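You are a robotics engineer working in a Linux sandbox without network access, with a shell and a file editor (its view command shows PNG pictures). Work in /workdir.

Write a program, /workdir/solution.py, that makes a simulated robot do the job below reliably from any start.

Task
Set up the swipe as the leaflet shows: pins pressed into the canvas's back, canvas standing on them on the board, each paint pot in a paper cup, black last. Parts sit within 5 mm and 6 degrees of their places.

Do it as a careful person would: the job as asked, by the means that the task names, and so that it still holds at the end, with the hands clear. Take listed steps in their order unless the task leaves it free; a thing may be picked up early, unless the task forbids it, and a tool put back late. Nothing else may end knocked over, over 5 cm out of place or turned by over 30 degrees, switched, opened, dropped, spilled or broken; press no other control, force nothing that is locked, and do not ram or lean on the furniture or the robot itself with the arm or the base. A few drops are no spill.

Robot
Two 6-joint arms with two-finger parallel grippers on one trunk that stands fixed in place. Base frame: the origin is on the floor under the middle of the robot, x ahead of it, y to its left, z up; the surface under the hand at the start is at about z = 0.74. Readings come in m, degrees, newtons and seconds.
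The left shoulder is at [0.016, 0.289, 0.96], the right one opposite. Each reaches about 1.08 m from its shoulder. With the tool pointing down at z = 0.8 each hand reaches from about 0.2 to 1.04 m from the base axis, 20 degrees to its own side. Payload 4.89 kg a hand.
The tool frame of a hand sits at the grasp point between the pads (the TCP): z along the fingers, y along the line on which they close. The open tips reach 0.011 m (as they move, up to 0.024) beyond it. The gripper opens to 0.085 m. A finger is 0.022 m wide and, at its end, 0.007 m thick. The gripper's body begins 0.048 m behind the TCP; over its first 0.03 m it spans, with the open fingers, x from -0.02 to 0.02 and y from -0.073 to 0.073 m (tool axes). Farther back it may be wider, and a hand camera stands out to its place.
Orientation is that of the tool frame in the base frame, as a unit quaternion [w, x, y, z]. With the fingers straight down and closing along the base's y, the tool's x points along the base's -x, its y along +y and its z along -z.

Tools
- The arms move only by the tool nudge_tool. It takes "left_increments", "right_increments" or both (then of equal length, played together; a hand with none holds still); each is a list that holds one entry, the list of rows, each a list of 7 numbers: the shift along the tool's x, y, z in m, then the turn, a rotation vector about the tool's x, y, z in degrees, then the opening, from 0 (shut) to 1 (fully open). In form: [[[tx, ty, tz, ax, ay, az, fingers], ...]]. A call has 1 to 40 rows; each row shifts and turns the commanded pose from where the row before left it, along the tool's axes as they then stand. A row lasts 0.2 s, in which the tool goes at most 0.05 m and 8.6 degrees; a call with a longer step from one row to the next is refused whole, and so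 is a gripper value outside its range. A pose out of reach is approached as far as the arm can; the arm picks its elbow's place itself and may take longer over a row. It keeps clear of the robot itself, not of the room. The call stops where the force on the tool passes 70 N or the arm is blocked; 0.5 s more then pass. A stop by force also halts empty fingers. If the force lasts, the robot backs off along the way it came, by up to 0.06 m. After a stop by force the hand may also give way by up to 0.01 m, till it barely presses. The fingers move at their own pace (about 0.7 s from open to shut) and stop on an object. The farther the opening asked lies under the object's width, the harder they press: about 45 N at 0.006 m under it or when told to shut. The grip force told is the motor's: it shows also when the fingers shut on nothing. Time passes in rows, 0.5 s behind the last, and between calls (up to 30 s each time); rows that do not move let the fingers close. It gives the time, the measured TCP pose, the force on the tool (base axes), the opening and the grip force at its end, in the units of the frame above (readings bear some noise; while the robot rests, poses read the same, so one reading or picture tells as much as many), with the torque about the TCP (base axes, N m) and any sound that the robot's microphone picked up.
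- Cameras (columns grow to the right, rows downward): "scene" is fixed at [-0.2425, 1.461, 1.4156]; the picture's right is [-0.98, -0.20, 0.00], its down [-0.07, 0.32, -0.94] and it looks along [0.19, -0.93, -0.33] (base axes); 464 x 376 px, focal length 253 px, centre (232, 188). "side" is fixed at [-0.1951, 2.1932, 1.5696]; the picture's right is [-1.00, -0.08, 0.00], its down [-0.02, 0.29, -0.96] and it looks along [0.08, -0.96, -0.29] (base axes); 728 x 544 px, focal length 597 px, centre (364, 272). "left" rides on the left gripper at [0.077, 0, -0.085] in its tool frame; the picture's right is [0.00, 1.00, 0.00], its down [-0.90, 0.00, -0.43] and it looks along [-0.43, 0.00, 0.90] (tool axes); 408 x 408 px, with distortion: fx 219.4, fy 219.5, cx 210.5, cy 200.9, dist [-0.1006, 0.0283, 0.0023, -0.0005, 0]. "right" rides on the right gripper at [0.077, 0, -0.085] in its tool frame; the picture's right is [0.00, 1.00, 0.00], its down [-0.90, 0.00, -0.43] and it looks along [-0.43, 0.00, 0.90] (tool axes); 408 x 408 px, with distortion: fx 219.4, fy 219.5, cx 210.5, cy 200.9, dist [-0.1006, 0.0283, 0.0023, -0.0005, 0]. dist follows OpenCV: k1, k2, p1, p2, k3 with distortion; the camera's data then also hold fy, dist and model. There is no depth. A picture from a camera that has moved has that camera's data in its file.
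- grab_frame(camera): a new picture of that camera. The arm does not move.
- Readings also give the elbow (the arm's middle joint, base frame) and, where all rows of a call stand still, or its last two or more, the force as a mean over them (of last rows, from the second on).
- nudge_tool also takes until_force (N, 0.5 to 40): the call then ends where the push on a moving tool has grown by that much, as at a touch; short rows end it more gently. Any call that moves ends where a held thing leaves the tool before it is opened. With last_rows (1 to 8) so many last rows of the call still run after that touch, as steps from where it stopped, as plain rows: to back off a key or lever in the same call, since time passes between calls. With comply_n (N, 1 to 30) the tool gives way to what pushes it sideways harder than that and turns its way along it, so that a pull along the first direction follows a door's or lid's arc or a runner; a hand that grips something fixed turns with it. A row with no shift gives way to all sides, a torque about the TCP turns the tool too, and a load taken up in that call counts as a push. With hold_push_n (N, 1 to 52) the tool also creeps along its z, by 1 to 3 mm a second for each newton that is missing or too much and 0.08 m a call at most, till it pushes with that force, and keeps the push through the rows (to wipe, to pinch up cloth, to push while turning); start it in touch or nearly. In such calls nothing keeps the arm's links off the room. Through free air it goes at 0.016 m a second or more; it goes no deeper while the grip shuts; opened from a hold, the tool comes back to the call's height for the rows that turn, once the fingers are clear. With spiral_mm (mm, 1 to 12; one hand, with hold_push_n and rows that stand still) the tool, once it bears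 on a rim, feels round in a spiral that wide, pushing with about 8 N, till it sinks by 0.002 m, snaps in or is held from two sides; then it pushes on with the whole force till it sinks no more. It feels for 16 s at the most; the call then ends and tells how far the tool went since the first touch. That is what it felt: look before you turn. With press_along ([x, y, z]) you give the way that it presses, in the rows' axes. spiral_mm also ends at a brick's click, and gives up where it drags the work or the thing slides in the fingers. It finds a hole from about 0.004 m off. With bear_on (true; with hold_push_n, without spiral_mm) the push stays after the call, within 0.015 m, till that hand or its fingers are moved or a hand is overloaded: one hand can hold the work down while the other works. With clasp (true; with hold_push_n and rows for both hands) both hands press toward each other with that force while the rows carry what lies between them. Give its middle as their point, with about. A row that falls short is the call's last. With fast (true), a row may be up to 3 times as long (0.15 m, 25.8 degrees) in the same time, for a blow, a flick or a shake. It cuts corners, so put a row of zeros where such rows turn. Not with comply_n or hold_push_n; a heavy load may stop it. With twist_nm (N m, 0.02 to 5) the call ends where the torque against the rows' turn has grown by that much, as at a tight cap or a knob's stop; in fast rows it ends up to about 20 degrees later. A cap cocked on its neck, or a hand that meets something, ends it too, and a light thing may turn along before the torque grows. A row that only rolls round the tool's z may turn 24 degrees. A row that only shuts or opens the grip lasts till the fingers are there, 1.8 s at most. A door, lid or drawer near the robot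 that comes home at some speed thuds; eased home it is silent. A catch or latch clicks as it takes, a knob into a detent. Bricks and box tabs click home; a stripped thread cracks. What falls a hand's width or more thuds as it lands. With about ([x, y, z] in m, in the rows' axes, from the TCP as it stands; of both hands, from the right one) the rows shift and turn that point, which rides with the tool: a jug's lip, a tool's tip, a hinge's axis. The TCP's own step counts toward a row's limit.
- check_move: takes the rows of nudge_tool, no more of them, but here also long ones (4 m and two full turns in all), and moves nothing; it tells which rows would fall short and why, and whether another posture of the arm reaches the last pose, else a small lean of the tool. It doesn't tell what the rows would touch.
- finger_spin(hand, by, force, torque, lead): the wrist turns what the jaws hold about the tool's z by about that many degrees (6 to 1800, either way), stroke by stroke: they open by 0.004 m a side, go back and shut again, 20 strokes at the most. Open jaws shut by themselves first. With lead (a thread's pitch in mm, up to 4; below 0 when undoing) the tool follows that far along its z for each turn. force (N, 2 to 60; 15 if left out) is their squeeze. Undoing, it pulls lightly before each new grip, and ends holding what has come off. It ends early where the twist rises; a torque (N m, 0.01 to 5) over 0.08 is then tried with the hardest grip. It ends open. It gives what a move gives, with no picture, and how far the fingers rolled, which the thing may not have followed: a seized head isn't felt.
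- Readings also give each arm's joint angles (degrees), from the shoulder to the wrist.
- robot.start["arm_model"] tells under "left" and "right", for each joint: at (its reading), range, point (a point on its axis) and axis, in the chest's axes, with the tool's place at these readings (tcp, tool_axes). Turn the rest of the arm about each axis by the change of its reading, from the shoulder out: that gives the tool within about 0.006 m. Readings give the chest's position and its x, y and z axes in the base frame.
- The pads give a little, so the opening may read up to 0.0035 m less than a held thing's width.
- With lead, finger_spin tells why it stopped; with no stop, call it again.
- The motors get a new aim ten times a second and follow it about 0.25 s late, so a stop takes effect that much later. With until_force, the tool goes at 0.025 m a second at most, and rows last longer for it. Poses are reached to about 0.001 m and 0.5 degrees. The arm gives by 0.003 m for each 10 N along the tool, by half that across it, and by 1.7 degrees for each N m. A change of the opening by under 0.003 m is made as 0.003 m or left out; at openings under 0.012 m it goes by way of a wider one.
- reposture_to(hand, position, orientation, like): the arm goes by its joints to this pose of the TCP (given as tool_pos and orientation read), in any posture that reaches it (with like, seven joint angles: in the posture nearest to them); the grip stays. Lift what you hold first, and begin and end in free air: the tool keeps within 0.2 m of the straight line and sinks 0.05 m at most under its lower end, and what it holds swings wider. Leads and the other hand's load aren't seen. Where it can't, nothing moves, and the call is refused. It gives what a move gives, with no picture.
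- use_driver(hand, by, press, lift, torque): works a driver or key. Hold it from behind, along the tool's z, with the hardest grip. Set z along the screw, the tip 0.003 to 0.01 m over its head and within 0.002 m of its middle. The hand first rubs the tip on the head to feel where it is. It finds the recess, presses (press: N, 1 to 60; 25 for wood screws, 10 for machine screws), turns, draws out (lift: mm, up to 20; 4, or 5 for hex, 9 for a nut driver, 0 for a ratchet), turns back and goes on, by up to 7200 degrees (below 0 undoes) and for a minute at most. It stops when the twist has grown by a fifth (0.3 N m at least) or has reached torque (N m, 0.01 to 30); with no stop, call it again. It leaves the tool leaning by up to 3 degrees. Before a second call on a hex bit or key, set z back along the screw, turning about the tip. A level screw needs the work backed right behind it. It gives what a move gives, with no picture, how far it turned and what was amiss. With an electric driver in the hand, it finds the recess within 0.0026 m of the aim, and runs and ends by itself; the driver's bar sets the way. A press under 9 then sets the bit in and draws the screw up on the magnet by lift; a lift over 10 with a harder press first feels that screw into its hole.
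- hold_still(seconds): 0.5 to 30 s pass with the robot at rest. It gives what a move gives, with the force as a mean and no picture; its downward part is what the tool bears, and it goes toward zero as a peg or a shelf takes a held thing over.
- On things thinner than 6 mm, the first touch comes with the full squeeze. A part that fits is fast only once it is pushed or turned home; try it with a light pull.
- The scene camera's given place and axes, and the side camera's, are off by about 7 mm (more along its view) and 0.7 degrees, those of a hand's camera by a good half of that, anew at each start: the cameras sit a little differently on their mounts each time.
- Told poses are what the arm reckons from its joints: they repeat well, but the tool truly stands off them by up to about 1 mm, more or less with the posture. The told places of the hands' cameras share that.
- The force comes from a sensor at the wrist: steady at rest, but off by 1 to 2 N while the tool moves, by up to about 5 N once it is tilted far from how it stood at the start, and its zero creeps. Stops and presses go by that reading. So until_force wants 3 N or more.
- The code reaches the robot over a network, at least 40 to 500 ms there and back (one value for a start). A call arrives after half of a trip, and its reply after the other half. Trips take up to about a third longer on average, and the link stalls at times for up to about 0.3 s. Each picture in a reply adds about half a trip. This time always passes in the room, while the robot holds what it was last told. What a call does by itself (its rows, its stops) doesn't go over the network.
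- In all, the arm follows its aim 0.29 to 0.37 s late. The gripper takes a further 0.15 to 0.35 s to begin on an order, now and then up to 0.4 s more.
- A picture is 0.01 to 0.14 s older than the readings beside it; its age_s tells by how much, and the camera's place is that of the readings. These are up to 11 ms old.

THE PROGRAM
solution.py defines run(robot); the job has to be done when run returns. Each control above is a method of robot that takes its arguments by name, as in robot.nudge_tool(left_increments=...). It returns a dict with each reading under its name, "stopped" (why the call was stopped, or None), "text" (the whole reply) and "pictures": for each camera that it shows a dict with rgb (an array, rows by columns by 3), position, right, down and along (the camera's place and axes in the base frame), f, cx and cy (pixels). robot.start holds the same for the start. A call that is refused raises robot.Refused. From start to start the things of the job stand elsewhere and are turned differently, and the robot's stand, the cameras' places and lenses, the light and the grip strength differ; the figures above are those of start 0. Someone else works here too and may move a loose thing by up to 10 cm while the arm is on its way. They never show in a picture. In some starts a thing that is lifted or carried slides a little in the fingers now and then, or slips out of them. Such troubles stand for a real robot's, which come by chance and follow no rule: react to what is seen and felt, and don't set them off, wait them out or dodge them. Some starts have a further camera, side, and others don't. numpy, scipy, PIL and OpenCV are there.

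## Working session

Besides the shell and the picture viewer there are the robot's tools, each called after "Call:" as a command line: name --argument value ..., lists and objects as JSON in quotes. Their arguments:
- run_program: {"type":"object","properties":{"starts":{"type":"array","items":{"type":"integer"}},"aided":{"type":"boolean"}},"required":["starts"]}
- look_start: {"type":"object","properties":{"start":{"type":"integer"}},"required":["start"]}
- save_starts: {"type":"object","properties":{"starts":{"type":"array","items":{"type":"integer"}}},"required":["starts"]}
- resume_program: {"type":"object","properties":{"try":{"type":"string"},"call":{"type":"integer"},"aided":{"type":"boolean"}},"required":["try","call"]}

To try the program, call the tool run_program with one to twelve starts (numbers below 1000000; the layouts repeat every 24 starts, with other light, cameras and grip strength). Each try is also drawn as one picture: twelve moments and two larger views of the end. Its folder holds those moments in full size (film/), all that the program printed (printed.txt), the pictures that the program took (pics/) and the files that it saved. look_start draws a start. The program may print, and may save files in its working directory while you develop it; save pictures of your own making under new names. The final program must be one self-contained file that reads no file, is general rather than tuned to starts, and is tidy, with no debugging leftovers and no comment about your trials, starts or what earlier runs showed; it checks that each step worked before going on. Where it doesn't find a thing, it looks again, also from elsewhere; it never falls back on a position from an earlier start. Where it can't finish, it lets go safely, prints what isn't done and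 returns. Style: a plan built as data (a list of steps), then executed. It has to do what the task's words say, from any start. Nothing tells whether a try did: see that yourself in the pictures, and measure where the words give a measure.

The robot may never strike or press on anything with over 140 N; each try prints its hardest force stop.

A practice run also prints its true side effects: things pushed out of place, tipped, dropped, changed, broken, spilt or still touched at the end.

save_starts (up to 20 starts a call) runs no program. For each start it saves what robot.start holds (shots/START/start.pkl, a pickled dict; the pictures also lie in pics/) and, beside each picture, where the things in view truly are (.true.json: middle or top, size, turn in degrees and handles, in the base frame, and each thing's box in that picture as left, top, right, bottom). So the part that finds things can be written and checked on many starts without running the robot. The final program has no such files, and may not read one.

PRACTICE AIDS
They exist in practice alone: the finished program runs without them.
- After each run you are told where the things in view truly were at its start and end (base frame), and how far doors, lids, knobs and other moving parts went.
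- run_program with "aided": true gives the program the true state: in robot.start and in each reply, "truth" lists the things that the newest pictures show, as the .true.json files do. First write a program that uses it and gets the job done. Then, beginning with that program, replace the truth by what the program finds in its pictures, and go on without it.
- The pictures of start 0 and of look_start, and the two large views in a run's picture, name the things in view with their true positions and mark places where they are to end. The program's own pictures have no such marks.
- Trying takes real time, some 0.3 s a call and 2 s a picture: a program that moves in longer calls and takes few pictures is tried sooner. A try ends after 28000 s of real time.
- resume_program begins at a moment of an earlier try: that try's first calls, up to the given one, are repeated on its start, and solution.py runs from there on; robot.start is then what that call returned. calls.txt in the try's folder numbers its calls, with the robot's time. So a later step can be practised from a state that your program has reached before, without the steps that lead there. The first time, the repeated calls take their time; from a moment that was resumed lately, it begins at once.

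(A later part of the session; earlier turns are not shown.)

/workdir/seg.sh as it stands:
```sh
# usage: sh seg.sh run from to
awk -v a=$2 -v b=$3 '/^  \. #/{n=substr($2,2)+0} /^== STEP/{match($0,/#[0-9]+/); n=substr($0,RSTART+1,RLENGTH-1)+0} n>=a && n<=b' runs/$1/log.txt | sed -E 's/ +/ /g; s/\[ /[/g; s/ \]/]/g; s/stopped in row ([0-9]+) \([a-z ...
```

```bash
cd /workdir; sh seg.sh 047_start101 54 67 150 | cut -c1-130; sh seg.sh 047_start106 43 56 150 | cut -c1-130
```

```text
 . #55 155.5 l [0.9661 0.3474 0.8048] e[0.3 -0.3 -0.5] F[-3.7 -0.3 2.4] g0.0384 0.0 
 look v020 left
 hover pin [0.1519 -0.559 0.] 0.43603622835942374 0.97 0.79
 . #57 158.6 l [0.9656 0.3474 0.7646] e[-0.2 -0.3 -1.2] F[-3.9 -0.6 2.5] g0.0384 0.1 
 . #58 160.8 l [0.9656 0.3474 0.7645] e[-0.2 -0.3 -1.3] F[-3.8 -0.3 2.6] g0.0195 17.5 
 . #59 166.4 l [0.642 0.1893 0.8236] e[-0.4 0.2 -0.7] F[3.9 -1.3 0.4] g0.0195 18.0 
 look v021 left
 TRUTH pin prior-true [0.4 0.2 0.5] tilt 0 0 seen-true [0.4 0.2 0.5] 0
 tight False [-0.0317 0.0299 0.3131] 4 0.74 0.71 0.0195 18.0
 hole [0.6405 0.2038 0.762] [0.6402 0.2039 0.793]
 . #61 168.5 l [0.6429 0.1892 0.8228] e[0.3 0.8 -0.5] F[4.1 -1.5 0.3] g0.0195 17.3 
 look v022 left
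 TRUTH pin prior-true [1.3 -0.2 -0.7] tilt 0 5 seen-true [1.3 -0.2 -0.7] 0
 tight False [-0.0272 -0.0586 -0.285] 5 0.81 0.78 0.0195 17.3
 hole [0.6408 0.2036 0.762] [0.6402 0.2039 0.793]
 . #63 170.6 l [0.6426 0.1893 0.8244] e[0.2 0.1 -0.1] F[3.8 -0.8 0.] g0.0195 17.7 
 look v023 left
 TRUTH pin prior-true [0.1 -0.4 0.1] tilt 0 1 seen-true [0.1 -0.4 0.1] 0
 tight False [-0.0526 -0.1149 0.4001] 5 0.71 0.68 0.0195 17.7
 hole [0.6409 0.2038 0.762] [0.6402 0.2039 0.793]
 . #65 172.7 l [0.6427 0.189 0.8229] e[0.2 0.7 -0.6] F[4.3 -1.3 0.4] g0.0195 17.8 
 look v024 left
 TRUTH pin prior-true [1.5 -0.1 -0.8] tilt 0 4 seen-true [1.5 -0.1 -0.8] 0
 tight False [-0.1255 0.1519 -0.3622] 4 0.83 0.77 0.0195 17.8
 hole [0.6403 0.204 0.762] [0.6402 0.2039 0.793]
>> pin 3 pressed into the canvas: the pin can't be aimed at its hole
 look v025 left
 TRUTH pin prior-true [0.2 0.2 0.1] tilt 4 4 seen-true [0.2 0.2 0.1] 4
 tight False [0.1227 0.0792 0.0316] 1 0.88 0.77 0.0195 17.8
 . #43 135.5 l [1.0298 0.3524 0.805] e[0.1 -0.2 -0.3] F[1.3 0.9 -1.1] g0.0384 0.1 
 look v017 left
 hover pin [0.8937 0.0458 0.] 0.946925588180704 0.92 0.81
 . #45 137.8 l [1.0305 0.3527 0.8048] e[-0. -0.3 -0.8] F[0.8 0.9 -1.4] g0.0384 0.1 
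 . #46 140.8 l [1.0305 0.3527 0.7654] e[-0. -0.3 -0.7] F[0.9 0.9 -1.2] g0.0384 0.0 
 . #47 143.3 l [1.0305 0.3528 0.7654] e[-0. -0.2 -0.7] F[0.9 1. -1.1] g0.0201 27.8 
 . #48 149.9 l [1.0069 0.2561 0.8227] e[0.2 -0.9 -1.3] F[-0.2 1. 0.7] g0.0201 28.1 
 look v018 left
 TRUTH pin prior-true [0.6 0.8 1.3] tilt 0 1 seen-true [0.6 0.8 1.3] 0
 tight False [0.0028 -0.0378 0.4134] 5 0.71 0.85 0.0201 28.1
 hole [1.0208 0.2622 0.762] [1.0211 0.2636 0.793]
 . #50 153.7 l [1.0066 0.2555 0.8221] e[0.5 -1.1 -0.9] F[-0.2 1.6 0.] g0.0201 27.4 
 look v019 left
 TRUTH pin prior-true [1.6 0.3 -0.5] tilt 0 5 seen-true [1.6 0.3 -0.5] 0
 tight False [-0.1445 0.1825 -0.6747] 6 0.81 0.89 0.0201 27.4
 hole [1.0213 0.2626 0.762] [1.0211 0.2636 0.793]
 . #52 157.4 l [1.007 0.256 0.8232] e[-0. -0.8 -0.8] F[0.1 1.7 0.8] g0.0201 28.6 
 look v020 left
 TRUTH pin prior-true [0.5 -0.1 0.6] tilt 0 1 seen-true [0.5 -0.1 0.6] 0
 tight False [-0.0559 0.0595 0.3477] 5 0.63 0.84 0.0201 28.6
 hole [1.0208 0.2624 0.762] [1.0211 0.2636 0.793]
 . #54 161.1 l [1.0068 0.2556 0.8216] e[0.4 -0.8 -1.2] F[0.2 1.5 0.8] g0.0201 28.0 
 look v021 left
 TRUTH pin prior-true [1.9 0.5 -0.3] tilt 0 5 seen-true [1.9 0.5 -0.3] 0
 tight False [-0.0542 -0.2698 -0.5472] 5 0.93 0.88 0.0201 28.0
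 hole [1.0213 0.2626 0.762] [1.0211 0.2636 0.793]
>> pin 2 pressed into the canvas: the pin can't be aimed at its hole
 look v022 left
 TRUTH pin prior-true [0.4 0.1 0.6] tilt 5 5 seen-true [0.4 0.1 0.6] 5
 tight False [0.1682 0.3283 -0.183] 1 0.86 0.89 0.0201 28.0
```

```bash
cd /workdir && sh seg.sh 047_start99 225 335 230 | grep -v "^ \. #" | grep -v "slab" | tr '\n' '|' | sed 's/| look / /g; s/ left//g' | tr '|' '\n' | cut -c1-260
```

```text
 look v081 v082 v083 v084 v085 v086 v087 v088 v089 v090
>> pin 4 pressed into the canvas: the pin is no longer where it was v091
 holes [0.8142 0.2363 -3.971] ['pin', 'empty', 'pin', 'pin'] [(array([0.8685, 0.4169]), 0.73)]
== STEP pin 4 pressed into the canvas #246 real 749 cpu 74 v092 v093 v094 v095 v096 v097 v098 v099 v100 v101 v102
>> pin 4 pressed into the canvas: no pin for it is found v103
 holes [0.8141 0.2361 -3.9927] ['pin', 'empty', 'pin', 'pin'] [(array([0.8683, 0.4167]), 0.72)]
== STEP pin 4 pressed into the canvas #270 real 813 cpu 87 v104 v105 v106 v107 v108 v109 v110 v111 v112
>> pin 4 pressed into the canvas: no pin for it is found v113
 holes [0.8141 0.2361 -4.0002] ['pin', 'empty', 'pin', 'pin'] [(array([0.8684, 0.417]), 0.72)]
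== STEP pin 4 pressed into the canvas #290 real 865 cpu 98 v114 v115 v116 v117 v118 v119 v120 v121 v122 v123 v124
>> pin 4 pressed into the canvas: the pin is no longer where it was v125
 holes [0.8141 0.2363 -4.0349] ['pin', 'empty', 'pin', 'pin'] [(array([0.8685, 0.4172]), 0.74)]
== STEP pin 4 pressed into the canvas #314 real 928 cpu 111 v126 v127 v128 v129 v130 v131 v132 v133 v134 v135 v136
```

```bash
cd /workdir && wc -l src/*.py && grep -n "def \|^class " src/g_steps.py src/d_things.py src/e_scene.py src/h_plan.py | head -200
```

```text
   147 src/a_geometry.py
   219 src/b_arms.py
   310 src/c_vision.py
   293 src/d_things.py
   187 src/e_scene.py
   186 src/f_planner.py
   708 src/g_steps.py
    45 src/h_plan.py
  2095 total
src/g_steps.py:16:class Job:
src/g_steps.py:17:    def __init__(self, robot):
src/g_steps.py:29:    def rest(self, hand):
src/g_steps.py:33:    def other(self, hand):
src/g_steps.py:36:    def use(self, hand):
src/g_steps.py:41:    def hand_near(self, point):
src/g_steps.py:46:    def move_over(self, hand, at, axes):
src/g_steps.py:55:    def overlook(self, hand, target, distance, yaw=0.0, lean=0.0):
src/g_steps.py:60:    def search(self, hand, take_in, found):
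src/g_steps.py:74:    def take_in_left(self, view, around):
src/g_steps.py:78:    def take_in_right(self, view, around):
src/g_steps.py:85:    def inspect(self, thing):
src/g_steps.py:109:    def tune_camera(self, hand):
src/g_steps.py:138:    def find_board(self, hand):
src/g_steps.py:157:    def in_hand(self):
src/g_steps.py:162:    def grasp_now(self):
src/g_steps.py:165:    def hold(self, thing):
src/g_steps.py:170:    def gripping(self):
src/g_steps.py:175:    def forget_held(self):
src/g_steps.py:179:    def check_hold(self):
src/g_steps.py:194:    def carry(self, at, axes):
src/g_steps.py:206:    def hover(self, thing, grasp):
src/g_steps.py:221:    def grip(self, thing, z, grasp):
src/g_steps.py:237:    def pick(self, thing, grasp):
src/g_steps.py:246:    def placing(self, goal):
src/g_steps.py:256:    def let_go(self):
src/g_steps.py:263:    def lay_down(self, goal):
src/g_steps.py:276:    def make_room(self, place, things):
src/g_steps.py:288:    def fetch(self, goal):
src/g_steps.py:318:    def look_at_holes(self, hand=None):
src/g_steps.py:337:    def block_held(self, hand, at, axes):
src/g_steps.py:354:    def draw_pin(self, pin, grasp, at, axes, force):
src/g_steps.py:364:    def press_pin(self):
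src/g_steps.py:385:    def push_pin_home(self):
src/g_steps.py:404:    def aim_pin(self, k):
src/g_steps.py:425:    def hold_canvas(self, hand, at, axes):
src/g_steps.py:432:    def release_canvas(self, hand, gap):
src/g_steps.py:437:    def canvas_pose(self, hand):
src/g_steps.py:444:    def tool_for_canvas(self, hand, at, axes):
src/g_steps.py:448:    def grip_canvas(self, hand, width, at, axes):
src/g_steps.py:455:    def lift_canvas(self):
src/g_steps.py:484:    def edge_grip(self, at, axes, roll):
src/g_steps.py:490:    def grip_edge(self, at, axes, roll):
src/g_steps.py:501:    def hand_canvas_over(self):
src/g_steps.py:516:    def retake_canvas(self):
src/g_steps.py:526:    def turn_canvas_over(self):
src/g_steps.py:530:    def canvas_on_toes(self, frame, like):
src/g_steps.py:537:    def tool_over_spots(self):
src/g_steps.py:540:    def watch_board(self, yaw=0.0):
src/g_steps.py:545:    def set_canvas_down(self):
src/g_steps.py:573:    def look_at_canvas(self):
src/g_steps.py:594:    def stand_canvas(self):
src/g_steps.py:611:    def look_at_well(self, k):
src/g_steps.py:628:    def fill_well(self, kind, k):
src/g_steps.py:657:    def review(self):
src/g_steps.py:666:    def put_aside(self):
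src/g_steps.py:679:    def recover(self):
src/g_steps.py:694:    def give_up(self):
src/g_steps.py:703:    def clear_hands(self):
src/g_steps.py:707:    def hands_clear(self):
src/d_things.py:8:def board_points(frame):
src/d_things.py:12:def see_board(view, around, reach, filled=()):
src/d_things.py:27:def tune_mount(sightings, frame):
src/d_things.py:32:    def errors(state):
src/d_things.py:46:class Thing:
src/d_things.py:56:    def upright(self):
src/d_things.py:60:    def lying(self):
src/d_things.py:64:    def middle(self):
src/d_things.py:67:    def rings(self):
src/d_things.py:71:    def refit(self, view, spread, slack, squash=np.eye(3)):
src/d_things.py:82:def centred(kind, middle, axis, colour=""):
src/d_things.py:86:def stances(kind):
src/d_things.py:92:def see_held_pin(view, pin):
src/d_things.py:100:def shows_held_cup(view, cup):
src/d_things.py:107:def pin_blue(view):
src/d_things.py:112:def overlap(view, mask, thing):
src/d_things.py:125:def see_pins(view, ground):
src/d_things.py:148:def fit_box(view, half, at, axes, spread, slack):
src/d_things.py:152:def fit_slab(view, half, frame, top, slack):
src/d_things.py:159:def see_hole(view, around, reach):
src/d_things.py:165:def see_canvas(view, pins, around, reach):
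src/d_things.py:176:def see_slab(view, image, half, top, around, reach, taken=np.zeros((0, 7))):
src/d_things.py:184:def paint_colour(view, paint, white):
src/d_things.py:195:def see_pots(view, z, around, reach):
src/d_things.py:209:def see_cups(view, z, around, reach):
src/d_things.py:222:def wall_points(view, thing, stations):
src/d_things.py:229:class Cues:
src/d_things.py:232:    def __init__(self, view, standing):
src/d_things.py:244:    def match(self, thing, shifts=np.zeros((1, 2))):
src/d_things.py:255:    def settle(self, guess):
src/d_things.py:271:def see_fallen(cues, kind, ground, around, reach, wells):
src/e_scene.py:4:def clearance(points, prisms):
src/e_scene.py:14:def slab(frame, centre, half, top):
src/e_scene.py:18:class Scene:
src/e_scene.py:23:    def __init__(self):
src/e_scene.py:28:    def without(self, thing):
src/e_scene.py:33:    def note_miss(self, thing):
src/e_scene.py:37:    def home(self, kind, k):
src/e_scene.py:42:    def prisms(self):
src/e_scene.py:62:    def ground(self, point):
src/e_scene.py:66:    def stock(self, kind, colour=""):
src/e_scene.py:69:    def neighbours(self, thing, reach):
src/e_scene.py:74:    def wanted(self, kind, colour=""):
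src/e_scene.py:81:    def missing(self, kind):
src/e_scene.py:85:    def in_sight(self, view, thing):
src/e_scene.py:92:    def merge(self, view, kind, found, around, reach):
src/e_scene.py:105:    def note_canvas_and_pins(self, view, around, reach):
src/e_scene.py:121:    def note_block(self, view, around, reach):
src/e_scene.py:134:    def note_rack(self, view):
src/e_scene.py:150:    def note_cups_and_pots(self, view, around, reach, fallen=()):
src/e_scene.py:171:    def confirm_board(self, view):
src/h_plan.py:6:class Step:
src/h_plan.py:14:def make_plan(job):
src/h_plan.py:29:def run(robot):
```

```bash
cd /workdir && grep -n "def see_held_pin" -A62 src/*.py | cut -d- -f2- | head -90; grep -n "def aim_pin" -A45 src/g_steps.py
```

```text
src/d_things.py:92:def see_held_pin(view, pin):
93-    """A pin as the camera of the hand that holds it shows it, and whether it has slid or swung by more than a little."""
94-    spread = leeway([0.0007, 0.0005, 0.001], [1, 5, 1], view.tool_axes)
95-    near, *swung = [replace(pin, axis=turn_by(view.tool_axes[:, 1] * turn) @ pin.axis).refit(view, spread, 0.004) for turn in (0, -20, 20)]
96-    best = max([near] + [fit for fit in swung if angle_between(fit.axis, pin.axis) > 11], key=lambda fit: fit.score + fit.evidence)
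97-    return (best, best is not near) if best.score + best.evidence > 1.2 else (pin, True)
98-
99-
100-def shows_held_cup(view, cup):
101-    """Whether a hand's camera shows a cup in its fingers, which squash it a little and may have let it slide down."""
102-    axes = view.tool_axes
103-    squash, spread = axes @ np.diag([1.02, 0.96, 1]) @ axes.T, leeway([0.0007, 0.0005, 0.001], [0.3, 0.3, 0.3], axes)
104-    return any(replace(cup, at=cup.at - UP * slide).refit(view, spread, 0.004, squash).evidence > 0.45 for slide in (0, 0.004, 0.008))
105-
106-
107-def pin_blue(view):
108-    red, green, blue = np.moveaxis(view.tone, -1, 0)
109-    return ((blue - red > 0.65) & (blue - green > 0.35) & (green - red > 0.1)).astype(np.uint8)
110-
111-
112-def overlap(view, mask, thing):
113-    """How well a thing's silhouette and a mask agree around it, from 0 to 1."""
114-    rings = view.pixels(thing.rings())
115-    low, high = rings.min((0, 1)), rings.max((0, 1))
116-    zoom, corner = 48 / (high - low).max(), (low + high) / 2 - 0.75 * (high - low).max()
117-    drawn = np.zeros((72, 72), np.uint8)
118-    for pair in zip(rings, rings[1:]):
119-        hull = cv2.convexHull(np.round((np.vstack(pair) - corner) * zoom * 16).astype(np.int32))
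120-        cv2.fillConvexPoly(drawn, hull, 1, shift=4)
121-    seen = cv2.warpAffine(mask.astype(np.float32), np.column_stack([np.eye(2), -corner]) * zoom, drawn.shape)
122-    return float(np.minimum(seen, drawn).sum() / np.maximum(seen, drawn).sum())
123-
124-
125-def see_pins(view, ground):
126-    """Each pin in a picture, read in two ways: as a loose one and as one seated in the canvas; ground gives the height under a point."""
127-    count, labels, stats, centres = cv2.connectedComponentsWithStats(cv2.morphologyEx(pin_blue(view), cv2.MORPH_CLOSE, np.ones((3, 3))))
128-    readings = []
129-    for k in range(1, count):
130-        rough = view.on_plane(centres[k], TABLE + 0.012)
131-        if view.grain(rough) > 0.004 or not 2e-4 < stats[k, cv2.CC_STAT_AREA] * view.grain(rough) ** 2 < 2.5e-3:
132-            continue
133-        mask, floors = labels == k, {ground(view.on_plane(centres[k], CANVAS_BACK + 0.012) + 0.005 * way) for way in spokes(4)}
134-        seated = centred("pin", view.on_plane(centres[k], CANVAS_BACK + PIN_BODY / 2), -UP)
135-        guesses = [centred("pin", view.on_plane(centres[k], z + height), axis)
136-                   for z in floors | {TABLE} for height, axis in stances("pin") if axis[2] > 0 or z == BLOCK_TOP]
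137-        propped = [centred("pin", view.on_plane(centres[k], TABLE + PROPPED[0]), axis) for axis in heading(np.arange(0, 360, 15), PROPPED[1])]
138-        propped = [pin for pin in propped if ground(pin.at + pin.axis * PIN_LENGTH) > TABLE == ground(pin.at)]
139-        guesses, propped = (sorted(pins, key=lambda pin: -overlap(view, mask, pin)) for pins in (guesses, propped))
140-        opposite = next((pin for pin in guesses if pin.axis @ guesses[0].axis < -0.7), guesses[0])
141-        fits = [pin.refit(view, leeway([0.004, 0.004, 0], [0, 0, 15]), 0.004) for pin in (seated, *guesses[:2], opposite, *propped[:2])]
142-        for pin in fits:
143-            pin.score = (0.4 * pin.score + 0.6 * overlap(view, mask, pin)) * (view.shows(pin.rings()).mean() > 0.8)
144-        readings.append((max(fits[1:], key=lambda pin: pin.score), fits[0]))
145-    return readings
146-
147-
148-def fit_box(view, half, at, axes, spread, slack):
149-    return fit_outline(view, lambda *pose: box_edges(half, *pose), at, axes, spread, slack)
150-
151-
152-def fit_slab(view, half, frame, top, slack):
153-    """A level box's frame, moved onto the edges that a picture shows, and the share of them that was found."""
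154-    spread = leeway([slack / 2, slack / 2, 0], [0, 0, 300 * slack])
404:    def aim_pin(self, k):
405-        """Gives the tool's pose in which the held pin's needle is at the mouth of a hole."""
406-        scene = self.scene
407-        for _ in range(4):
408-            goal = scene.home("pin", k)
409-            at, axes = self.placing(goal)
410-            view = self.carry(at + UP * (PIN_LENGTH - PIN_BODY + 0.012), axes)
411-            pin, hole = self.in_hand(), see_hole(view, goal.at, 0.008)
412-            note("   hole", hole, goal.at)
413-            if self.slid:
414-                raise Trouble("the pin has slid in the fingers")
415-            if hole is None:
416-                self.look_at_holes(self.holder)
417-                if scene.holes[k] != "empty":
418-                    raise Trouble("the hole isn't free")
419-            elif angle_between(pin.axis, -UP) < 4:
420-                return view.tool_at + hole - (pin.at + pin.axis * PIN_LENGTH), view.tool_axes
421-        raise Trouble("the pin can't be aimed at its hole")
422-
423-    # ------------------------------------------------------------ canvas
424-
425-    def hold_canvas(self, hand, at, axes):
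426-        """Notes where the canvas is in a hand; its z points out of its back."""
427-        tool_at, tool_axes = hand.measured()
428-        self.canvas_grip[hand] = (at - tool_at) @ tool_axes, tool_axes.T @ axes
429-        corners = np.vstack([lattice(*[[-1, 1]] * 3) * CANVAS_BOX, at_height(HOLES, CANVAS_BOX[2] + PIN_BODY)])
430-        hand.load = self.canvas_grip[hand][0] + corners @ self.canvas_grip[hand][1].T
431-
432-    def release_canvas(self, hand, gap):
433-        hand.fingers(gap)
434-        del self.canvas_grip[hand]
435-        hand.load = np.zeros((0, 3))
436-
437-    def canvas_pose(self, hand):
438-        if hand.gap < hand.opening + 0.004:
439-            self.release_canvas(hand, 0.05)
440-            raise Trouble("the canvas has slipped out")
441-        (at, axes), (offset, turn) = hand.measured(), self.canvas_grip[hand]
442-        return at + axes @ offset, axes @ turn
443-
444-    def tool_for_canvas(self, hand, at, axes):
445-        offset, turn = self.canvas_grip[hand]
446-        return at - axes @ turn.T @ offset, axes @ turn.T
447-
448-    def grip_canvas(self, hand, width, at, axes):
449-        hand.fingers(width - 0.012)
```

```bash
cd /workdir && sed -n 1,424p src/g_steps.py
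```

```text
# ---------------------------------------------------------------- the work

RESTS = {"left": np.array([0.5, 0.55, 1.05]), "right": np.array([0.5, -0.55, 1.05])}
# Where the cameras search: points of the table, with the hand's yaw and lean.
VANTAGES = [(0.78, 0.15, 0, 6), (0.8, 0.38, 0, 6), (0.98, 0.3, 0, 20), (0.98, 0.0, 0, 20), (0.72, 0.3, 0, -6), (0.72, 0.0, 0, -6),
            (0.85, 0.5, -60, 10), (0.85, 0.2, 60, 10), (0.85, 0.2, -70, 10)]
NEAR_VIEWS = [(-50, 0), (60, 0), (0, -8), (-100, 0)]
TUNING_VIEWS = [(0.3, 0, 0), (0.3, 85, -5), (0.3, -85, -5), (0.28, 0, 28)]
HOVER, PIN_FORCE = 0.04, 26
HANDOVER = np.array([0.745, 0.0, TABLE + 0.125])
TURNOVER = np.array([0.7, 0.0, TABLE + 0.25])
CANVAS_TILT, CANVAS_BITE = 6.0, 0.02


class Job:
    def __init__(self, robot):
        self.left, self.right = self.hands = Hand(robot, "left"), Hand(robot, "right")
        self.scene = Scene()
        self.tuned = []
        self.holder = self.held = self.grasp = None
        self.lost, self.wary = [], False
        self.vantages, self.angles = itertools.cycle(VANTAGES), itertools.cycle(NEAR_VIEWS)
        self.fast, self.canvas_grip = [False] * len(HOLES), {}
        self.slid = self.canvas_placed = self.reviewed = False

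    # ------------------------------------------------------------ getting about

    def rest(self, hand):
        if np.linalg.norm(hand.at - RESTS[hand.side]) > 0.02:
            hand.travel(RESTS[hand.side], facing(0), OVERHEAD)

    def other(self, hand):
        return self.right if hand is self.left else self.left

    def use(self, hand):
        """Gives a hand the table to itself."""
        self.rest(self.other(hand))
        return hand

    def hand_near(self, point):
        """The hand to look at a point with: the one that is out already, unless the point lies far on the other side."""
        out = max(self.hands, key=lambda hand: np.linalg.norm(hand.at - RESTS[hand.side]))
        return self.use(self.holder or (out if point[1] * MIRROR[out.side][1] > -0.2 else self.other(out)))

    def move_over(self, hand, at, axes):
        """Travels to a pose, just high enough to pass over all that stands near the way."""
        prisms = self.scene.prisms()
        way = at_height(np.linspace(hand.at, at, 12), TABLE)
        arm = np.linspace(forearm_points(hand.side, hand.at, hand.axes), forearm_points(hand.side, at, axes), 12)
        tops = [prism[6] for prism in prisms if clearance(way, prism[None]).min() < 0.16 or clearance(arm, prism[None]).min() < 0.11]
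        upright = self.held is not None and self.held.kind != "pin" and self.in_hand().upright
        hand.travel(at, axes, max([TABLE + 0.02, *tops]) + 0.018, upright)

    def overlook(self, hand, target, distance, yaw=0.0, lean=0.0):
        if not len(hand.load):
            hand.opening = FULL_GAP
        return hand.peer(at_height(target, TABLE), distance, yaw, lean)

    def search(self, hand, take_in, found):
        """Looks where something was lost, then over a hand's side of the table from one place after the other, till all is found."""
        side = MIRROR[hand.side][1]
        while self.lost:
            around = self.lost.pop()
            for distance, yaw in ((0.34, 0), (0.42, 50 * side)):
                if not found():
                    take_in(self.overlook(self.hand_near(around), around, distance, yaw, 4), around)
        for x, y, yaw, lean in VANTAGES:
            if not found():
                x, y, yaw, lean = next(self.vantages) if self.wary else (x, y, yaw, lean)
                around = np.array([x, self.scene.board[1] / 2 + side * (y + 0.1 * (side < 0))])
                take_in(self.overlook(self.use(hand), around, 0.42, side * yaw, lean), around)

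    def take_in_left(self, view, around):
        self.scene.note_canvas_and_pins(view, around, 0.36)
        self.scene.note_block(view, around, 0.36)

    def take_in_right(self, view, around):
        scene = self.scene
        scene.note_cups_and_pots(view, around, 0.36)
        if self.wary and (scene.missing("cup") or scene.missing("pot")):
            scene.note_rack(view)
            scene.note_cups_and_pots(view, around, 0.36, list(filter(scene.missing, ("cup", "pot"))))

    def inspect(self, thing):
        """A thing as a near look shows it, with its neighbours brought up to date; where a grasp has missed, the look is from a new side."""
        hand, scene = self.hand_near(thing.at), self.scene
        missed = any(apart(miss.at, thing.middle) < 0.05 for miss in scene.misses)
        for yaw, lean in (next(self.angles) if missed else (0, 4), next(self.angles)):
            view = self.overlook(hand, thing.middle, 0.22 + thing.at[2] - TABLE, yaw * MIRROR[hand.side][1], lean)
            if thing.kind == "pin":
                found = scene.note_canvas_and_pins(view, thing.at, 0)[0]
                scene.note_block(view, thing.at, 0.2)
            else:
                fallen = thing.lying or scene.ground(thing.at) > TABLE
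                found = scene.note_cups_and_pots(view, thing.middle, 0.14, [thing.kind] * int(fallen))
                if scene.ground(thing.at) == RACK_TOP and thing.upright and scene.note_rack(view):
                    found = scene.stock(thing.kind, thing.colour)
            alike = [new for new in found if new in scene.stock(thing.kind, thing.colour) and apart(new.middle, thing.middle) < 0.03]
            if alike:
                return min(alike, key=lambda new: apart(new.middle, thing.middle))
        scene.loose = scene.without(thing).loose
        scene.note_miss(thing)
        self.lost.append(thing.middle)
        raise Trouble(f"the {thing.kind} is no longer where it was")

    # ------------------------------------------------------------ getting ready

    def tune_camera(self, hand):
        """Finds the board, and from several views of it how the hand's camera sits on its mount."""
        scene = self.scene
        self.use(hand)
        for y in (0.0, 0.3, -0.3):
            if scene.board is None:
                seen = see_board(self.overlook(hand, [0.82, y], 0.45, 0, 6), [0.82, y], 0.4)
                scene.board = seen and seen[0]
        if scene.board is None:
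            raise Trouble("the board is not found")
        sightings = []
        for distance, yaw, lean in TUNING_VIEWS:
            middle = placed(scene.board, [0, 0.04])
            view = self.overlook(hand, middle, distance, yaw, lean)
            seen = see_board(view, middle, 0.24)
            if seen:
                scene.board = seen[0]
                sightings.append((view, seen[1]))
        if len(sightings) < 3:
            scene.board = None
            raise Trouble("the board was seen too seldom")
        mount, frame, error = tune_mount(sightings, scene.board)
        note("   mount", hand.side, mount, frame, error)
        if error > 0.6:
            raise Trouble("the views of the board disagree")
        hand.mount[:], scene.board = mount, frame
        scene.note_rack(sightings[0][0])
        self.tuned.append(hand)

    def find_board(self, hand):
        """Looks for the board again; what is on it goes along."""
        scene = self.scene
        for yaw, lean in ((0, 6), (40, 15), (-40, 15)):
            middle = placed(scene.board, [0, 0.07])
            view = self.overlook(hand, middle, 0.4, yaw, lean)
            if scene.confirm_board(view):
                return
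            filled = see_pots(view, SEATED["pot"], middle, 0.3) + see_cups(view, SEATED["cup"], middle, 0.3)
            seen = see_board(view, middle, 0.3, filled)
            if seen:
                scene.board = seen[0]
                if scene.standing is not None:
                    scene.standing = scene.board.copy()
                return
        raise Trouble("the board is not found")

    # ------------------------------------------------------------ small things

    def in_hand(self):
        """The held thing in the base frame."""
        at, axes = self.holder.measured()
        return Thing(self.held.kind, at + axes @ self.held.at, axes @ self.held.axis, self.held.colour, self.held.score)

    def grasp_now(self):
        return Grasp(self.holder, self.grasp.style, *self.holder.measured(), 0.0)

    def hold(self, thing):
        at, axes = self.holder.measured()
        self.held = Thing(thing.kind, (thing.at - at) @ axes, thing.axis @ axes, thing.colour, thing.score)
        self.holder.load = self.held.rings().reshape(-1, 3)

    def gripping(self):
        """Whether the fingers' readings speak for a thing between them; a cup is too soft to tell."""
        hand, style = self.holder, self.grasp.style
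        return self.held.kind == "cup" or hand.gap > min(style.closing + 0.001, style.width - 0.004) and hand.squeeze > 5

    def forget_held(self):
        self.holder.load = np.zeros((0, 3))
        self.holder = self.held = None

    def check_hold(self):
        """Makes sure that the held thing is still in the fingers, and gives the hand's picture."""
        hand, thing = self.holder, self.in_hand()
        view = hand.look()
        truth_note(view, thing, thing)
        if not self.gripping() or thing.kind == "cup" and hand.squeeze < 0.4 and not shows_held_cup(view, thing):
            self.forget_held()
            self.lost.append(thing.middle)
            raise Trouble(f"the {thing.kind} has slipped out")
        if thing.kind == "pin":
            seen, self.slid = see_held_pin(view, thing)
            note("   tight", self.slid, (seen.at - thing.at) @ view.tool_axes * 1000, round(angle_between(seen.axis, thing.axis)), round(seen.score, 2), round(seen.evidence, 2), hand.gap, hand.squeeze)
            self.hold(seen)
        return view

    def carry(self, at, axes):
        """Takes the held thing to a pose of the tool, and gives the picture from there."""
        for _ in range(3):
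            try:
                self.move_over(self.holder, at, axes)
                view = self.check_hold()
                self.scene.misses = [miss for miss in self.scene.misses if miss is not self.grasp]
                return view
            except Slip:
                self.check_hold()
        raise Trouble(f"the {self.held.kind} doesn't stay in the fingers")

    def hover(self, thing, grasp):
        """Brings the open fingers over a thing; gives the thing as a last look shows it and the height to grip it at."""
        hand = self.use(grasp.hand)
        self.scene.misses.append(grasp)
        hand.opening = grasp.style.opening
        self.move_over(hand, grasp.at + UP * HOVER, grasp.axes)
        exact = thing.refit(hand.look(), leeway([0.002, 0.002, 0], [0, 0, 5]), 0.004)
        note("   hover", thing.kind, (exact.at - thing.at) * 1000, angle_between(exact.axis, thing.axis), round(exact.score, 2), round(exact.evidence, 2))
        if exact.score < 0.35 or exact.evidence < 0.25:
            raise Trouble(f"the {thing.kind} is no longer where it was")
        turn = turn_onto(thing.axis, exact.axis)
        at = exact.at + turn @ (grasp.at - thing.at)
        hand.arrive(at + UP * HOVER, turn @ grasp.axes, 0.001)
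        return exact, at[2]

    def grip(self, thing, z, grasp):
        """Goes down to a height and shuts the fingers on a thing."""
        hand, style = grasp.hand, grasp.style
        if not hand.sink_to(z):
            raise Trouble(f"the fingers met something on their way to the {thing.kind}")
        hand.fingers(style.closing)
        across = hand.measured()[1][:, 1]
        if thing.lying and abs(across @ thing.axis) < 0.5:
            thing = centred(thing.kind, thing.middle, unit(thing.axis - across * (across @ thing.axis)), thing.colour)
        self.holder, self.grasp = hand, grasp
        self.hold(thing)
        if not self.gripping():
            self.forget_held()
            hand.fingers(style.opening)
            raise Trouble(f"the fingers missed the {thing.kind}")

    def pick(self, thing, grasp):
        scene = self.scene
        in_block = thing.kind == "pin" and thing.upright and scene.ground(thing.at) == BLOCK_TOP
        if plan := in_block and drawing(scene, thing, grasp, self.other(grasp.hand)):
            self.draw_pin(thing, *plan)
        else:
            self.grip(*self.hover(thing, grasp), grasp)
        scene.loose.remove(thing)

    def placing(self, goal):
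        """The tool pose that brings the held thing to a goal."""
        hand = self.holder
        places, axes, costs, ways = placings(self.scene, self.grasp_now(), self.in_hand(), goal)
        costs += np.abs(wrap(np.arange(len(costs)) * 10.0)) / (50 if apart(hand.at, goal.at) < 0.06 else 400)
        costs += 5 * np.maximum(1 - ways @ goal.axis, 0) ** 0.5
        if not np.isfinite(costs.min()):
            raise Trouble(f"there is no room to put the {goal.kind} down")
        return places[costs.argmin()], axes[costs.argmin()]

    def let_go(self):
        """Opens the fingers and lifts them clear."""
        hand = self.holder
        hand.fingers(min(max(hand.gap, 2 * OUTLINES[self.held.kind][0, 1]) + 0.011, FULL_GAP))
        self.forget_held()
        hand.shift(UP * HOVER, 0.012)

    def lay_down(self, goal):
        """Leaves the held thing on the table."""
        hand = self.holder
        at, axes = self.placing(goal)
        self.carry(at + UP * 0.025, axes)
        at, axes = self.placing(goal)
        hand.arrive(at + UP * 0.02, axes, 0.002)
        hand.feel(UP * (at[2] - hand.measured()[0][2] - (0.002 if goal.kind == "cup" else 0.008)), 4, 0.003)
        left = self.in_hand()
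        self.scene.loose.append(centred(goal.kind, at_height(left.middle, goal.middle[2]), goal.axis, left.colour))
        self.let_go()
        return self.scene.loose[-1]

    def make_room(self, place, things):
        """Takes the first of some loose things that can be had out of the way of another thing, or of a goal, to a free spot."""
        for other in things:
            if way_station(self.scene, self.hands, other, place, onward=False):
                other = self.inspect(other)
                station = way_station(self.scene, self.hands, other, place, onward=False)
                if station:
                    note("   room", other.kind, other.colour, other.at, station[2].at)
                    self.pick(other, station[1])
                    return self.lay_down(station[2])
        return None

    def fetch(self, goal):
        """Picks up a thing for a goal so that it can go there, moving it or its neighbours to a better place first if it has to."""
        scene = self.scene
        self.make_room(goal, [thing for thing in scene.neighbours(goal, 0.045) if scene.ground(thing.middle) > TABLE])
        if not scene.stock(goal.kind, goal.colour):
            raise Trouble(f"no {goal.kind} for it is found")
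        thing = min(scene.stock(goal.kind, goal.colour),
                    key=lambda thing: getattr(direct_grasp(scene, self.hands, thing, goal), "cost", 20) - 5 * thing.score
                    + 3 * sum(apart(miss.at, thing.middle) < 0.05 for miss in scene.misses))
        for _ in range(5):
            thing = self.inspect(thing)
            grasp = direct_grasp(scene, self.hands, thing, goal)
            station = way_station(scene, self.hands, thing, goal) if grasp is None or grasp.cost > 9 else None
            note("   plan", thing.kind, thing.colour, thing.at, thing.axis, round(thing.score, 2))
            note("     ", grasp and (grasp.hand.side, grasp.style.opening, round(grasp.cost, 1), round(angle_between(grasp.axes[:, 2], -UP))),
                 station and (round(station[0], 1), station[1].hand.side, station[1].style.skews, round(angle_between(station[1].axes[:, 2], -UP)), station[2].at, station[2].axis))
            if grasp and not (station and station[0] < grasp.cost):
                return self.pick(thing, grasp)
            if station:
                self.pick(thing, station[1])
                thing = self.lay_down(station[2])
                continue
            hindering = [other for other in scene.neighbours(thing, 0.45) if way_station(scene.without(other), self.hands, thing, goal)]
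            if not self.make_room(thing, hindering + scene.neighbours(thing, 0.11)):
                scene.note_miss(thing)
                raise Trouble(f"there is no way to take the {thing.kind}")
        raise Trouble(f"the {thing.kind} doesn't come to lie right")

    # ------------------------------------------------------------ pins

    def look_at_holes(self, hand=None):
        """Looks at the canvas that lies on its face till it is plain what its holes hold."""
        scene = self.scene
        if scene.lying is None:
            return
        hand, found = hand or self.hand_near(scene.lying), False
        for distance, yaw, lean in ((0.32, -75, 0), (0.4, 0, 4), (0.4, 70, 0), (0.5, -50, 0)):
            view = self.overlook(hand, scene.lying, distance, yaw, lean)
            if scene.note_canvas_and_pins(view, scene.lying, 0.3)[1]:
                scene.note_block(view, scene.lying, 0.25)
                found = True
                note("   holes", scene.lying, scene.holes, [(pin.at[:2], round(pin.score, 2)) for pin in scene.loose])
                if "unknown" not in scene.holes:
                    return
        if not found:
            scene.lying = None
            raise Trouble("the canvas is no longer where it was")

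    @contextmanager
    def block_held(self, hand, at, axes):
        """Meanwhile, the shut fingers of a hand hold the block down."""
        hand.opening = 0.0
        self.move_over(hand, at + UP * 0.02 - axes[:, 2] * 0.05, axes)
        hand.go(at + UP * 0.015)
        hand.arrive(at + UP * 0.015, axes, 0.001)
        try:
            if not hand.feel(-UP * 0.02, 4):
                raise Trouble("the block is no longer where it was")
            hand.press(BLOCK_FORCE, 8, bear_on=True)
            yield
        finally:
            hand.play([(hand.at + UP * 0.06, axes)], 0.01)
            hand.at, hand.axes = hand.measured()
            hand.shift(-axes[:, 2] * 0.05)
            self.rest(hand)

    def draw_pin(self, pin, grasp, at, axes, force):
        """Pulls a pin out of the block, which the other hand holds down in the given pose."""
        exact, z = self.hover(pin, grasp)
        note("   draw", bearing(grasp.axes[:, 2]), at, bearing(axes[:, 2]), force)
        with self.block_held(self.other(grasp.hand), at, axes):
            self.grip(exact, z, grasp)
            if not grasp.hand.pull(force, PIN_LENGTH - PIN_BODY + 0.002):
                self.let_go()
                raise Trouble("the pin doesn't come out of the block")

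    def press_pin(self):
        scene = self.scene
        self.search(self.left, self.take_in_left, lambda: scene.lying is not None and scene.block is not None
                    and sum(pin.score > 0.75 * self.wary for pin in scene.stock("pin")) >= scene.holes.count("empty"))
        if scene.lying is None:
            raise Trouble("the canvas is not found")
        if "unknown" in scene.holes:
            return
        k = max((k for k, state in enumerate(scene.holes) if state == "empty"), key=lambda k: apart(scene.home("pin", k).at, SHOULDER))
        self.fetch(scene.home("pin", k))
        hand, (at, axes) = self.holder, self.aim_pin(k)
        hand.arrive(at + UP * 0.003, axes)
        snapped = hand.press(PIN_FORCE, spiral_mm=5)
        depth, scene.holes[k] = at[2] - hand.at[2], "unknown"
        note("   pressed", snapped, (hand.at - at) * 1000, hand.reply["time_s"], hand.reply["stopped"])
        if not snapped and (depth < PIN_LENGTH - PIN_BODY or apart(hand.at, at) > 0.004):
            hand.shift(UP * (max(depth, 0) + 0.012), 0.005)
            raise Trouble("the pin doesn't go in")
        self.fast[k] = snapped
        self.let_go()

    def push_pin_home(self):
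        """Presses with the tips of the shut fingers on a pin that stands in its hole and has not snapped in."""
        scene, k = self.scene, self.fast.index(False)
        self.look_at_holes()
        hand, head = self.use(self.left), scene.home("pin", k).at
        axes = facing(*lattice(np.arange(0, 360, 15), np.arange(0, 21, 5)).T)
        places = head - axes[:, :, 2] * tip_reach(0)
        costs = pose_costs(scene.prisms(), hand, places + UP * 0.005, axes, 0, HOVER) + 50 * (1 + axes[:, 2, 2])
        at, axes = places[costs.argmin()], axes[costs.argmin()]
        hand.opening = 0.0
        self.move_over(hand, at + UP * 0.025, axes)
        hand.arrive(at + UP * 0.02, axes, 0.001)
        touched = hand.feel(-UP * 0.025, 4, 0.003)
        note("   touched", touched, (hand.measured()[0] - at) * 1000)
        snapped = touched and hand.press(PIN_FORCE + 4, 10)
        note("   pushed", snapped, (hand.measured()[0] - at) * 1000, hand.reply["text"][-200:])
        self.fast[k] = snapped or touched and hand.at[2] < at[2] + 0.0015
        hand.shift(UP * HOVER, 0.015)

    def aim_pin(self, k):
        """Gives the tool's pose in which the held pin's needle is at the mouth of a hole."""
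        scene = self.scene
        for _ in range(4):
            goal = scene.home("pin", k)
            at, axes = self.placing(goal)
            view = self.carry(at + UP * (PIN_LENGTH - PIN_BODY + 0.012), axes)
            pin, hole = self.in_hand(), see_hole(view, goal.at, 0.008)
            note("   hole", hole, goal.at)
            if self.slid:
                raise Trouble("the pin has slid in the fingers")
            if hole is None:
                self.look_at_holes(self.holder)
                if scene.holes[k] != "empty":
                    raise Trouble("the hole isn't free")
            elif angle_between(pin.axis, -UP) < 4:
                return view.tool_at + hole - (pin.at + pin.axis * PIN_LENGTH), view.tool_axes
        raise Trouble("the pin can't be aimed at its hole")

    # ------------------------------------------------------------ canvas
```

```bash
cd /workdir && cat pin3.py; sed -n 40,100p src/d_things.py; grep -n "def fit_outline" -A50 src/c_vision.py
```

```text
from dev import *
import re,sys
cv2.setNumThreads(1)
def cases():
    out=[]
    for f in sorted(glob.glob('runs/0*/log.txt')):
        if int(f[5:8])<25: continue
        run=f.split('/')[1]; look=None; first=False
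        for l in open(f):
            if 'look v' in l: look=int(l.split()[1][1:])
            if l.startswith('   hover'): first=True
            m=re.match(r'\s+TRUTH pin prior-true \[(.*?)\] tilt (\d+) (\d+)',l)
            if m:
                was,first=first,False
                d=np.array(m[1].split(),float)/1000
                if not was or int(m[2])>0 or np.linalg.norm(d)>0.03: continue
                try: v=VP(run,look)
                except Exception: continue
                t=min((t for t in v.truth if 'push pin' in t['name']),key=lambda t:np.linalg.norm(t['centre']-v.tool_at))
                c=np.array(t['centre'])
                out.append((run,look,c+v.tool_axes@d+UP*0.022,c,int(m[3]),d))
    return out
if not os.path.exists('pin3.pkl') or 'new' in sys.argv: pickle.dump(cases(),open('pin3.pkl','wb'))
CS=pickle.load(open('pin3.pkl','rb')); VS_=[VP(c[0],c[1]) for c in CS]
def test(name,f,verbose=True):
    E=[]
    for (run,look,at,c,tilt,d),v in zip(CS,VS_):
        s=f(v,Thing('pin',at,-UP)); e=(s.at+s.axis*0.022-c)*1000; a=angle_between(s.axis,-UP)
        E.append([np.hypot(*e[:2]),e[2],s.score,s.evidence,a-tilt,tilt,np.linalg.norm(d)*1000])
        if verbose and (tilt>3 or E[-1][0]>1.8 or E[-1][-1]>2.5 or a>3.5): print('   ',run,look,'off',np.round(d*1000,1),'tilt',tilt,'seen',round(a),'err',np.round(e@v.tool_axes,1),round(s.score,2),round(s.evidence,2))
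    E=np.array(E); n=E[(E[:,5]<=3)&(E[:,6]<2.5)]
    print(name,len(E),len(n),'horiz',np.percentile(n[:,0],[50,90,97,100]).round(1),'ang',np.percentile(n[:,4],[0,50,90,100]).round(1),'sum',np.percentile(n[:,2]+n[:,3],[0,2,5,50]).round(2))
if __name__=='__main__':
    test('now',see_held_pin)

HUES = {"green": 170, "teal": 191, "violet": 245, "magenta": 307}
FALLEN_SCORE = {"cup": 0.58, "pot": 0.45}


@dataclass(eq=False)
class Thing:
    """A pin, cup or pot: the middle of its top, and its axis from there to its needle or foot."""
    kind: str
    at: np.ndarray
    axis: np.ndarray
    colour: str = ""
    score: float = 1.0
    evidence: float = 1.0

    @property
    def upright(self):
        return self.axis[2] < -0.97

    @property
    def lying(self):
        return abs(self.axis[2]) <= 0.97

    @property
    def middle(self):
        return self.at + self.axis * OUTLINES[self.kind][-1, 0] / 2

    def rings(self):
        s, r = OUTLINES[self.kind].T[..., None, None]
        return self.at + (spokes(16) * r + UP * s) @ turn_onto(UP, self.axis).T

    def refit(self, view, spread, slack, squash=np.eye(3)):
        """This thing moved onto a picture's edges; its score is the share of its outline with an edge, its evidence how well they run along it."""
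        image, shape = ("red", 1) if self.kind == "pin" else ("tone", 0)
        edges = partial(round_edges, OUTLINES[self.kind])
        at, axes, share = fit_outline(view, edges, self.at, squash @ turn_onto(UP, self.axis), spread, slack, image, shape)
        points, normals = edges(at, axes, view.eye)
        shown = view.shows(points)
        evidence = edge_votes(view, view.runs, points, normals)[0][0] @ shown / max(shown.sum(), 8)
        return Thing(self.kind, at, unit(axes[:, 2]), self.colour, share, float(evidence))


def centred(kind, middle, axis, colour=""):
    return Thing(kind, middle - axis * OUTLINES[kind][-1, 0] / 2, axis, colour)


def stances(kind):
    """How a thing can rest on a level top: the height of its middle and its axis."""
    (height, slope), length = LYING[kind], OUTLINES[kind][-1, 0]
    return [(length / 2, UP), (length / 2, -UP)] + [(height, axis) for axis in heading(np.arange(0, 360, 15), slope)]


def see_held_pin(view, pin):
    """A pin as the camera of the hand that holds it shows it, and whether it has slid or swung by more than a little."""
    spread = leeway([0.0007, 0.0005, 0.001], [1, 5, 1], view.tool_axes)
    near, *swung = [replace(pin, axis=turn_by(view.tool_axes[:, 1] * turn) @ pin.axis).refit(view, spread, 0.004) for turn in (0, -20, 20)]
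    best = max([near] + [fit for fit in swung if angle_between(fit.axis, pin.axis) > 11], key=lambda fit: fit.score + fit.evidence)
    return (best, best is not near) if best.score + best.evidence > 1.2 else (pin, True)


def shows_held_cup(view, cup):
267:def fit_outline(view, edges, at, axes, spread, slack, image="tone", shape=0):
268-    """Moves a body till its edges lie on edges of the picture (shape +1: higher outside, -1: lower outside, 0: any).
269-
270-    The columns of spread are the likely errors of the given pose, as shifts and turns in radians.
271-    Gives the pose and the share of the edges in view that were found."""
272-    state, start, grain = np.zeros(spread.shape[1]), (at, axes), view.grain(at)
273-    share = 0.0
274-    for span in np.maximum(slack * np.array([1, 1, 0.6, 0.35, 0.2, 0.1, 0]), 1.8 * grain):
275-        points, normals = edges(at, axes, view.eye)
276-        shown = view.shows(points)
277-        if shown.sum() < 12:
278-            return at, axes, 0.0
279-        points, normals = points[shown], normals[shown]
280-        offsets = np.arange(-int(4 * span / grain) - 6, int(4 * span / grain) + 7) * grain / 4
281-        profile = view.sample(image, points[:, None] + normals[:, None] * offsets[:, None]).astype(float)
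282-        slope = 4 * gaussian_filter1d(profile, 2.0, axis=1, order=1, mode="nearest")
283-        strength = np.maximum(shape * slope, 0) if shape else np.linalg.norm(slope, axis=-1)
284-        peaks = (strength >= np.roll(strength, 1, 1)) & (strength > np.roll(strength, -1, 1)) & (np.abs(offsets) <= span)
285-        best = (peaks * np.minimum(strength, 0.1 + 0.3 * strength) * np.exp(-(offsets / span) ** 2)).argmax(1)
286-        before, top, after = (strength[np.arange(len(best)), (best + i) % len(offsets)] for i in (-1, 0, 1))
287-        found = offsets[best] + grain / 8 * np.clip((after - before) / (2 * top - before - after + 1e-9), -1, 1)
288-        sure = peaks[np.arange(len(best)), best] * np.clip(top / 0.02 - 0.5, 0, 1)
289-        design = np.hstack([normals, np.cross(points - at, normals)]) @ spread / grain
290-        step = np.zeros_like(state)
291-        for scale in np.geomspace(span / grain, max(0.5, 0.15 * span / grain), 5):
292-            weight = sure / (1 + ((found / grain - design @ step) / scale) ** 2) ** 2
293-            step = np.linalg.solve(design.T * weight @ design + np.eye(len(state)), design.T * weight @ found / grain - state)
294-        share = float(np.mean(sure * (np.abs(found / grain - design @ step) < 0.9)))
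295-        state += step
296-        motion = spread @ state
297-        at, axes = start[0] + motion[:3], turn_by(np.degrees(motion[3:])) @ start[1]
298-    return at, axes, share
299-
300-
301-def edge_votes(view, runs, points, normals, shifts=np.zeros((1, 2))):
302-    """How well a picture's edges run along an outline's points, from -1 to 1, and the outline's directions in the picture."""
303-    along = np.angle((view.pixels(points + 0.001 * np.cross(normals, unit(points - view.eye))) - view.pixels(points)) @ [1, 1j])
304-    return -(view.read(runs, points, shifts) * np.exp(-2j * along)).real, along
305-
306-
307-def leeway(shifts, turns, axes=np.eye(3)):
308-    """Likely errors of a pose, in metres along and degrees about the given axes."""
309-    return np.kron(np.eye(2), axes) * np.concatenate([shifts, np.radians(turns)])
310-
```

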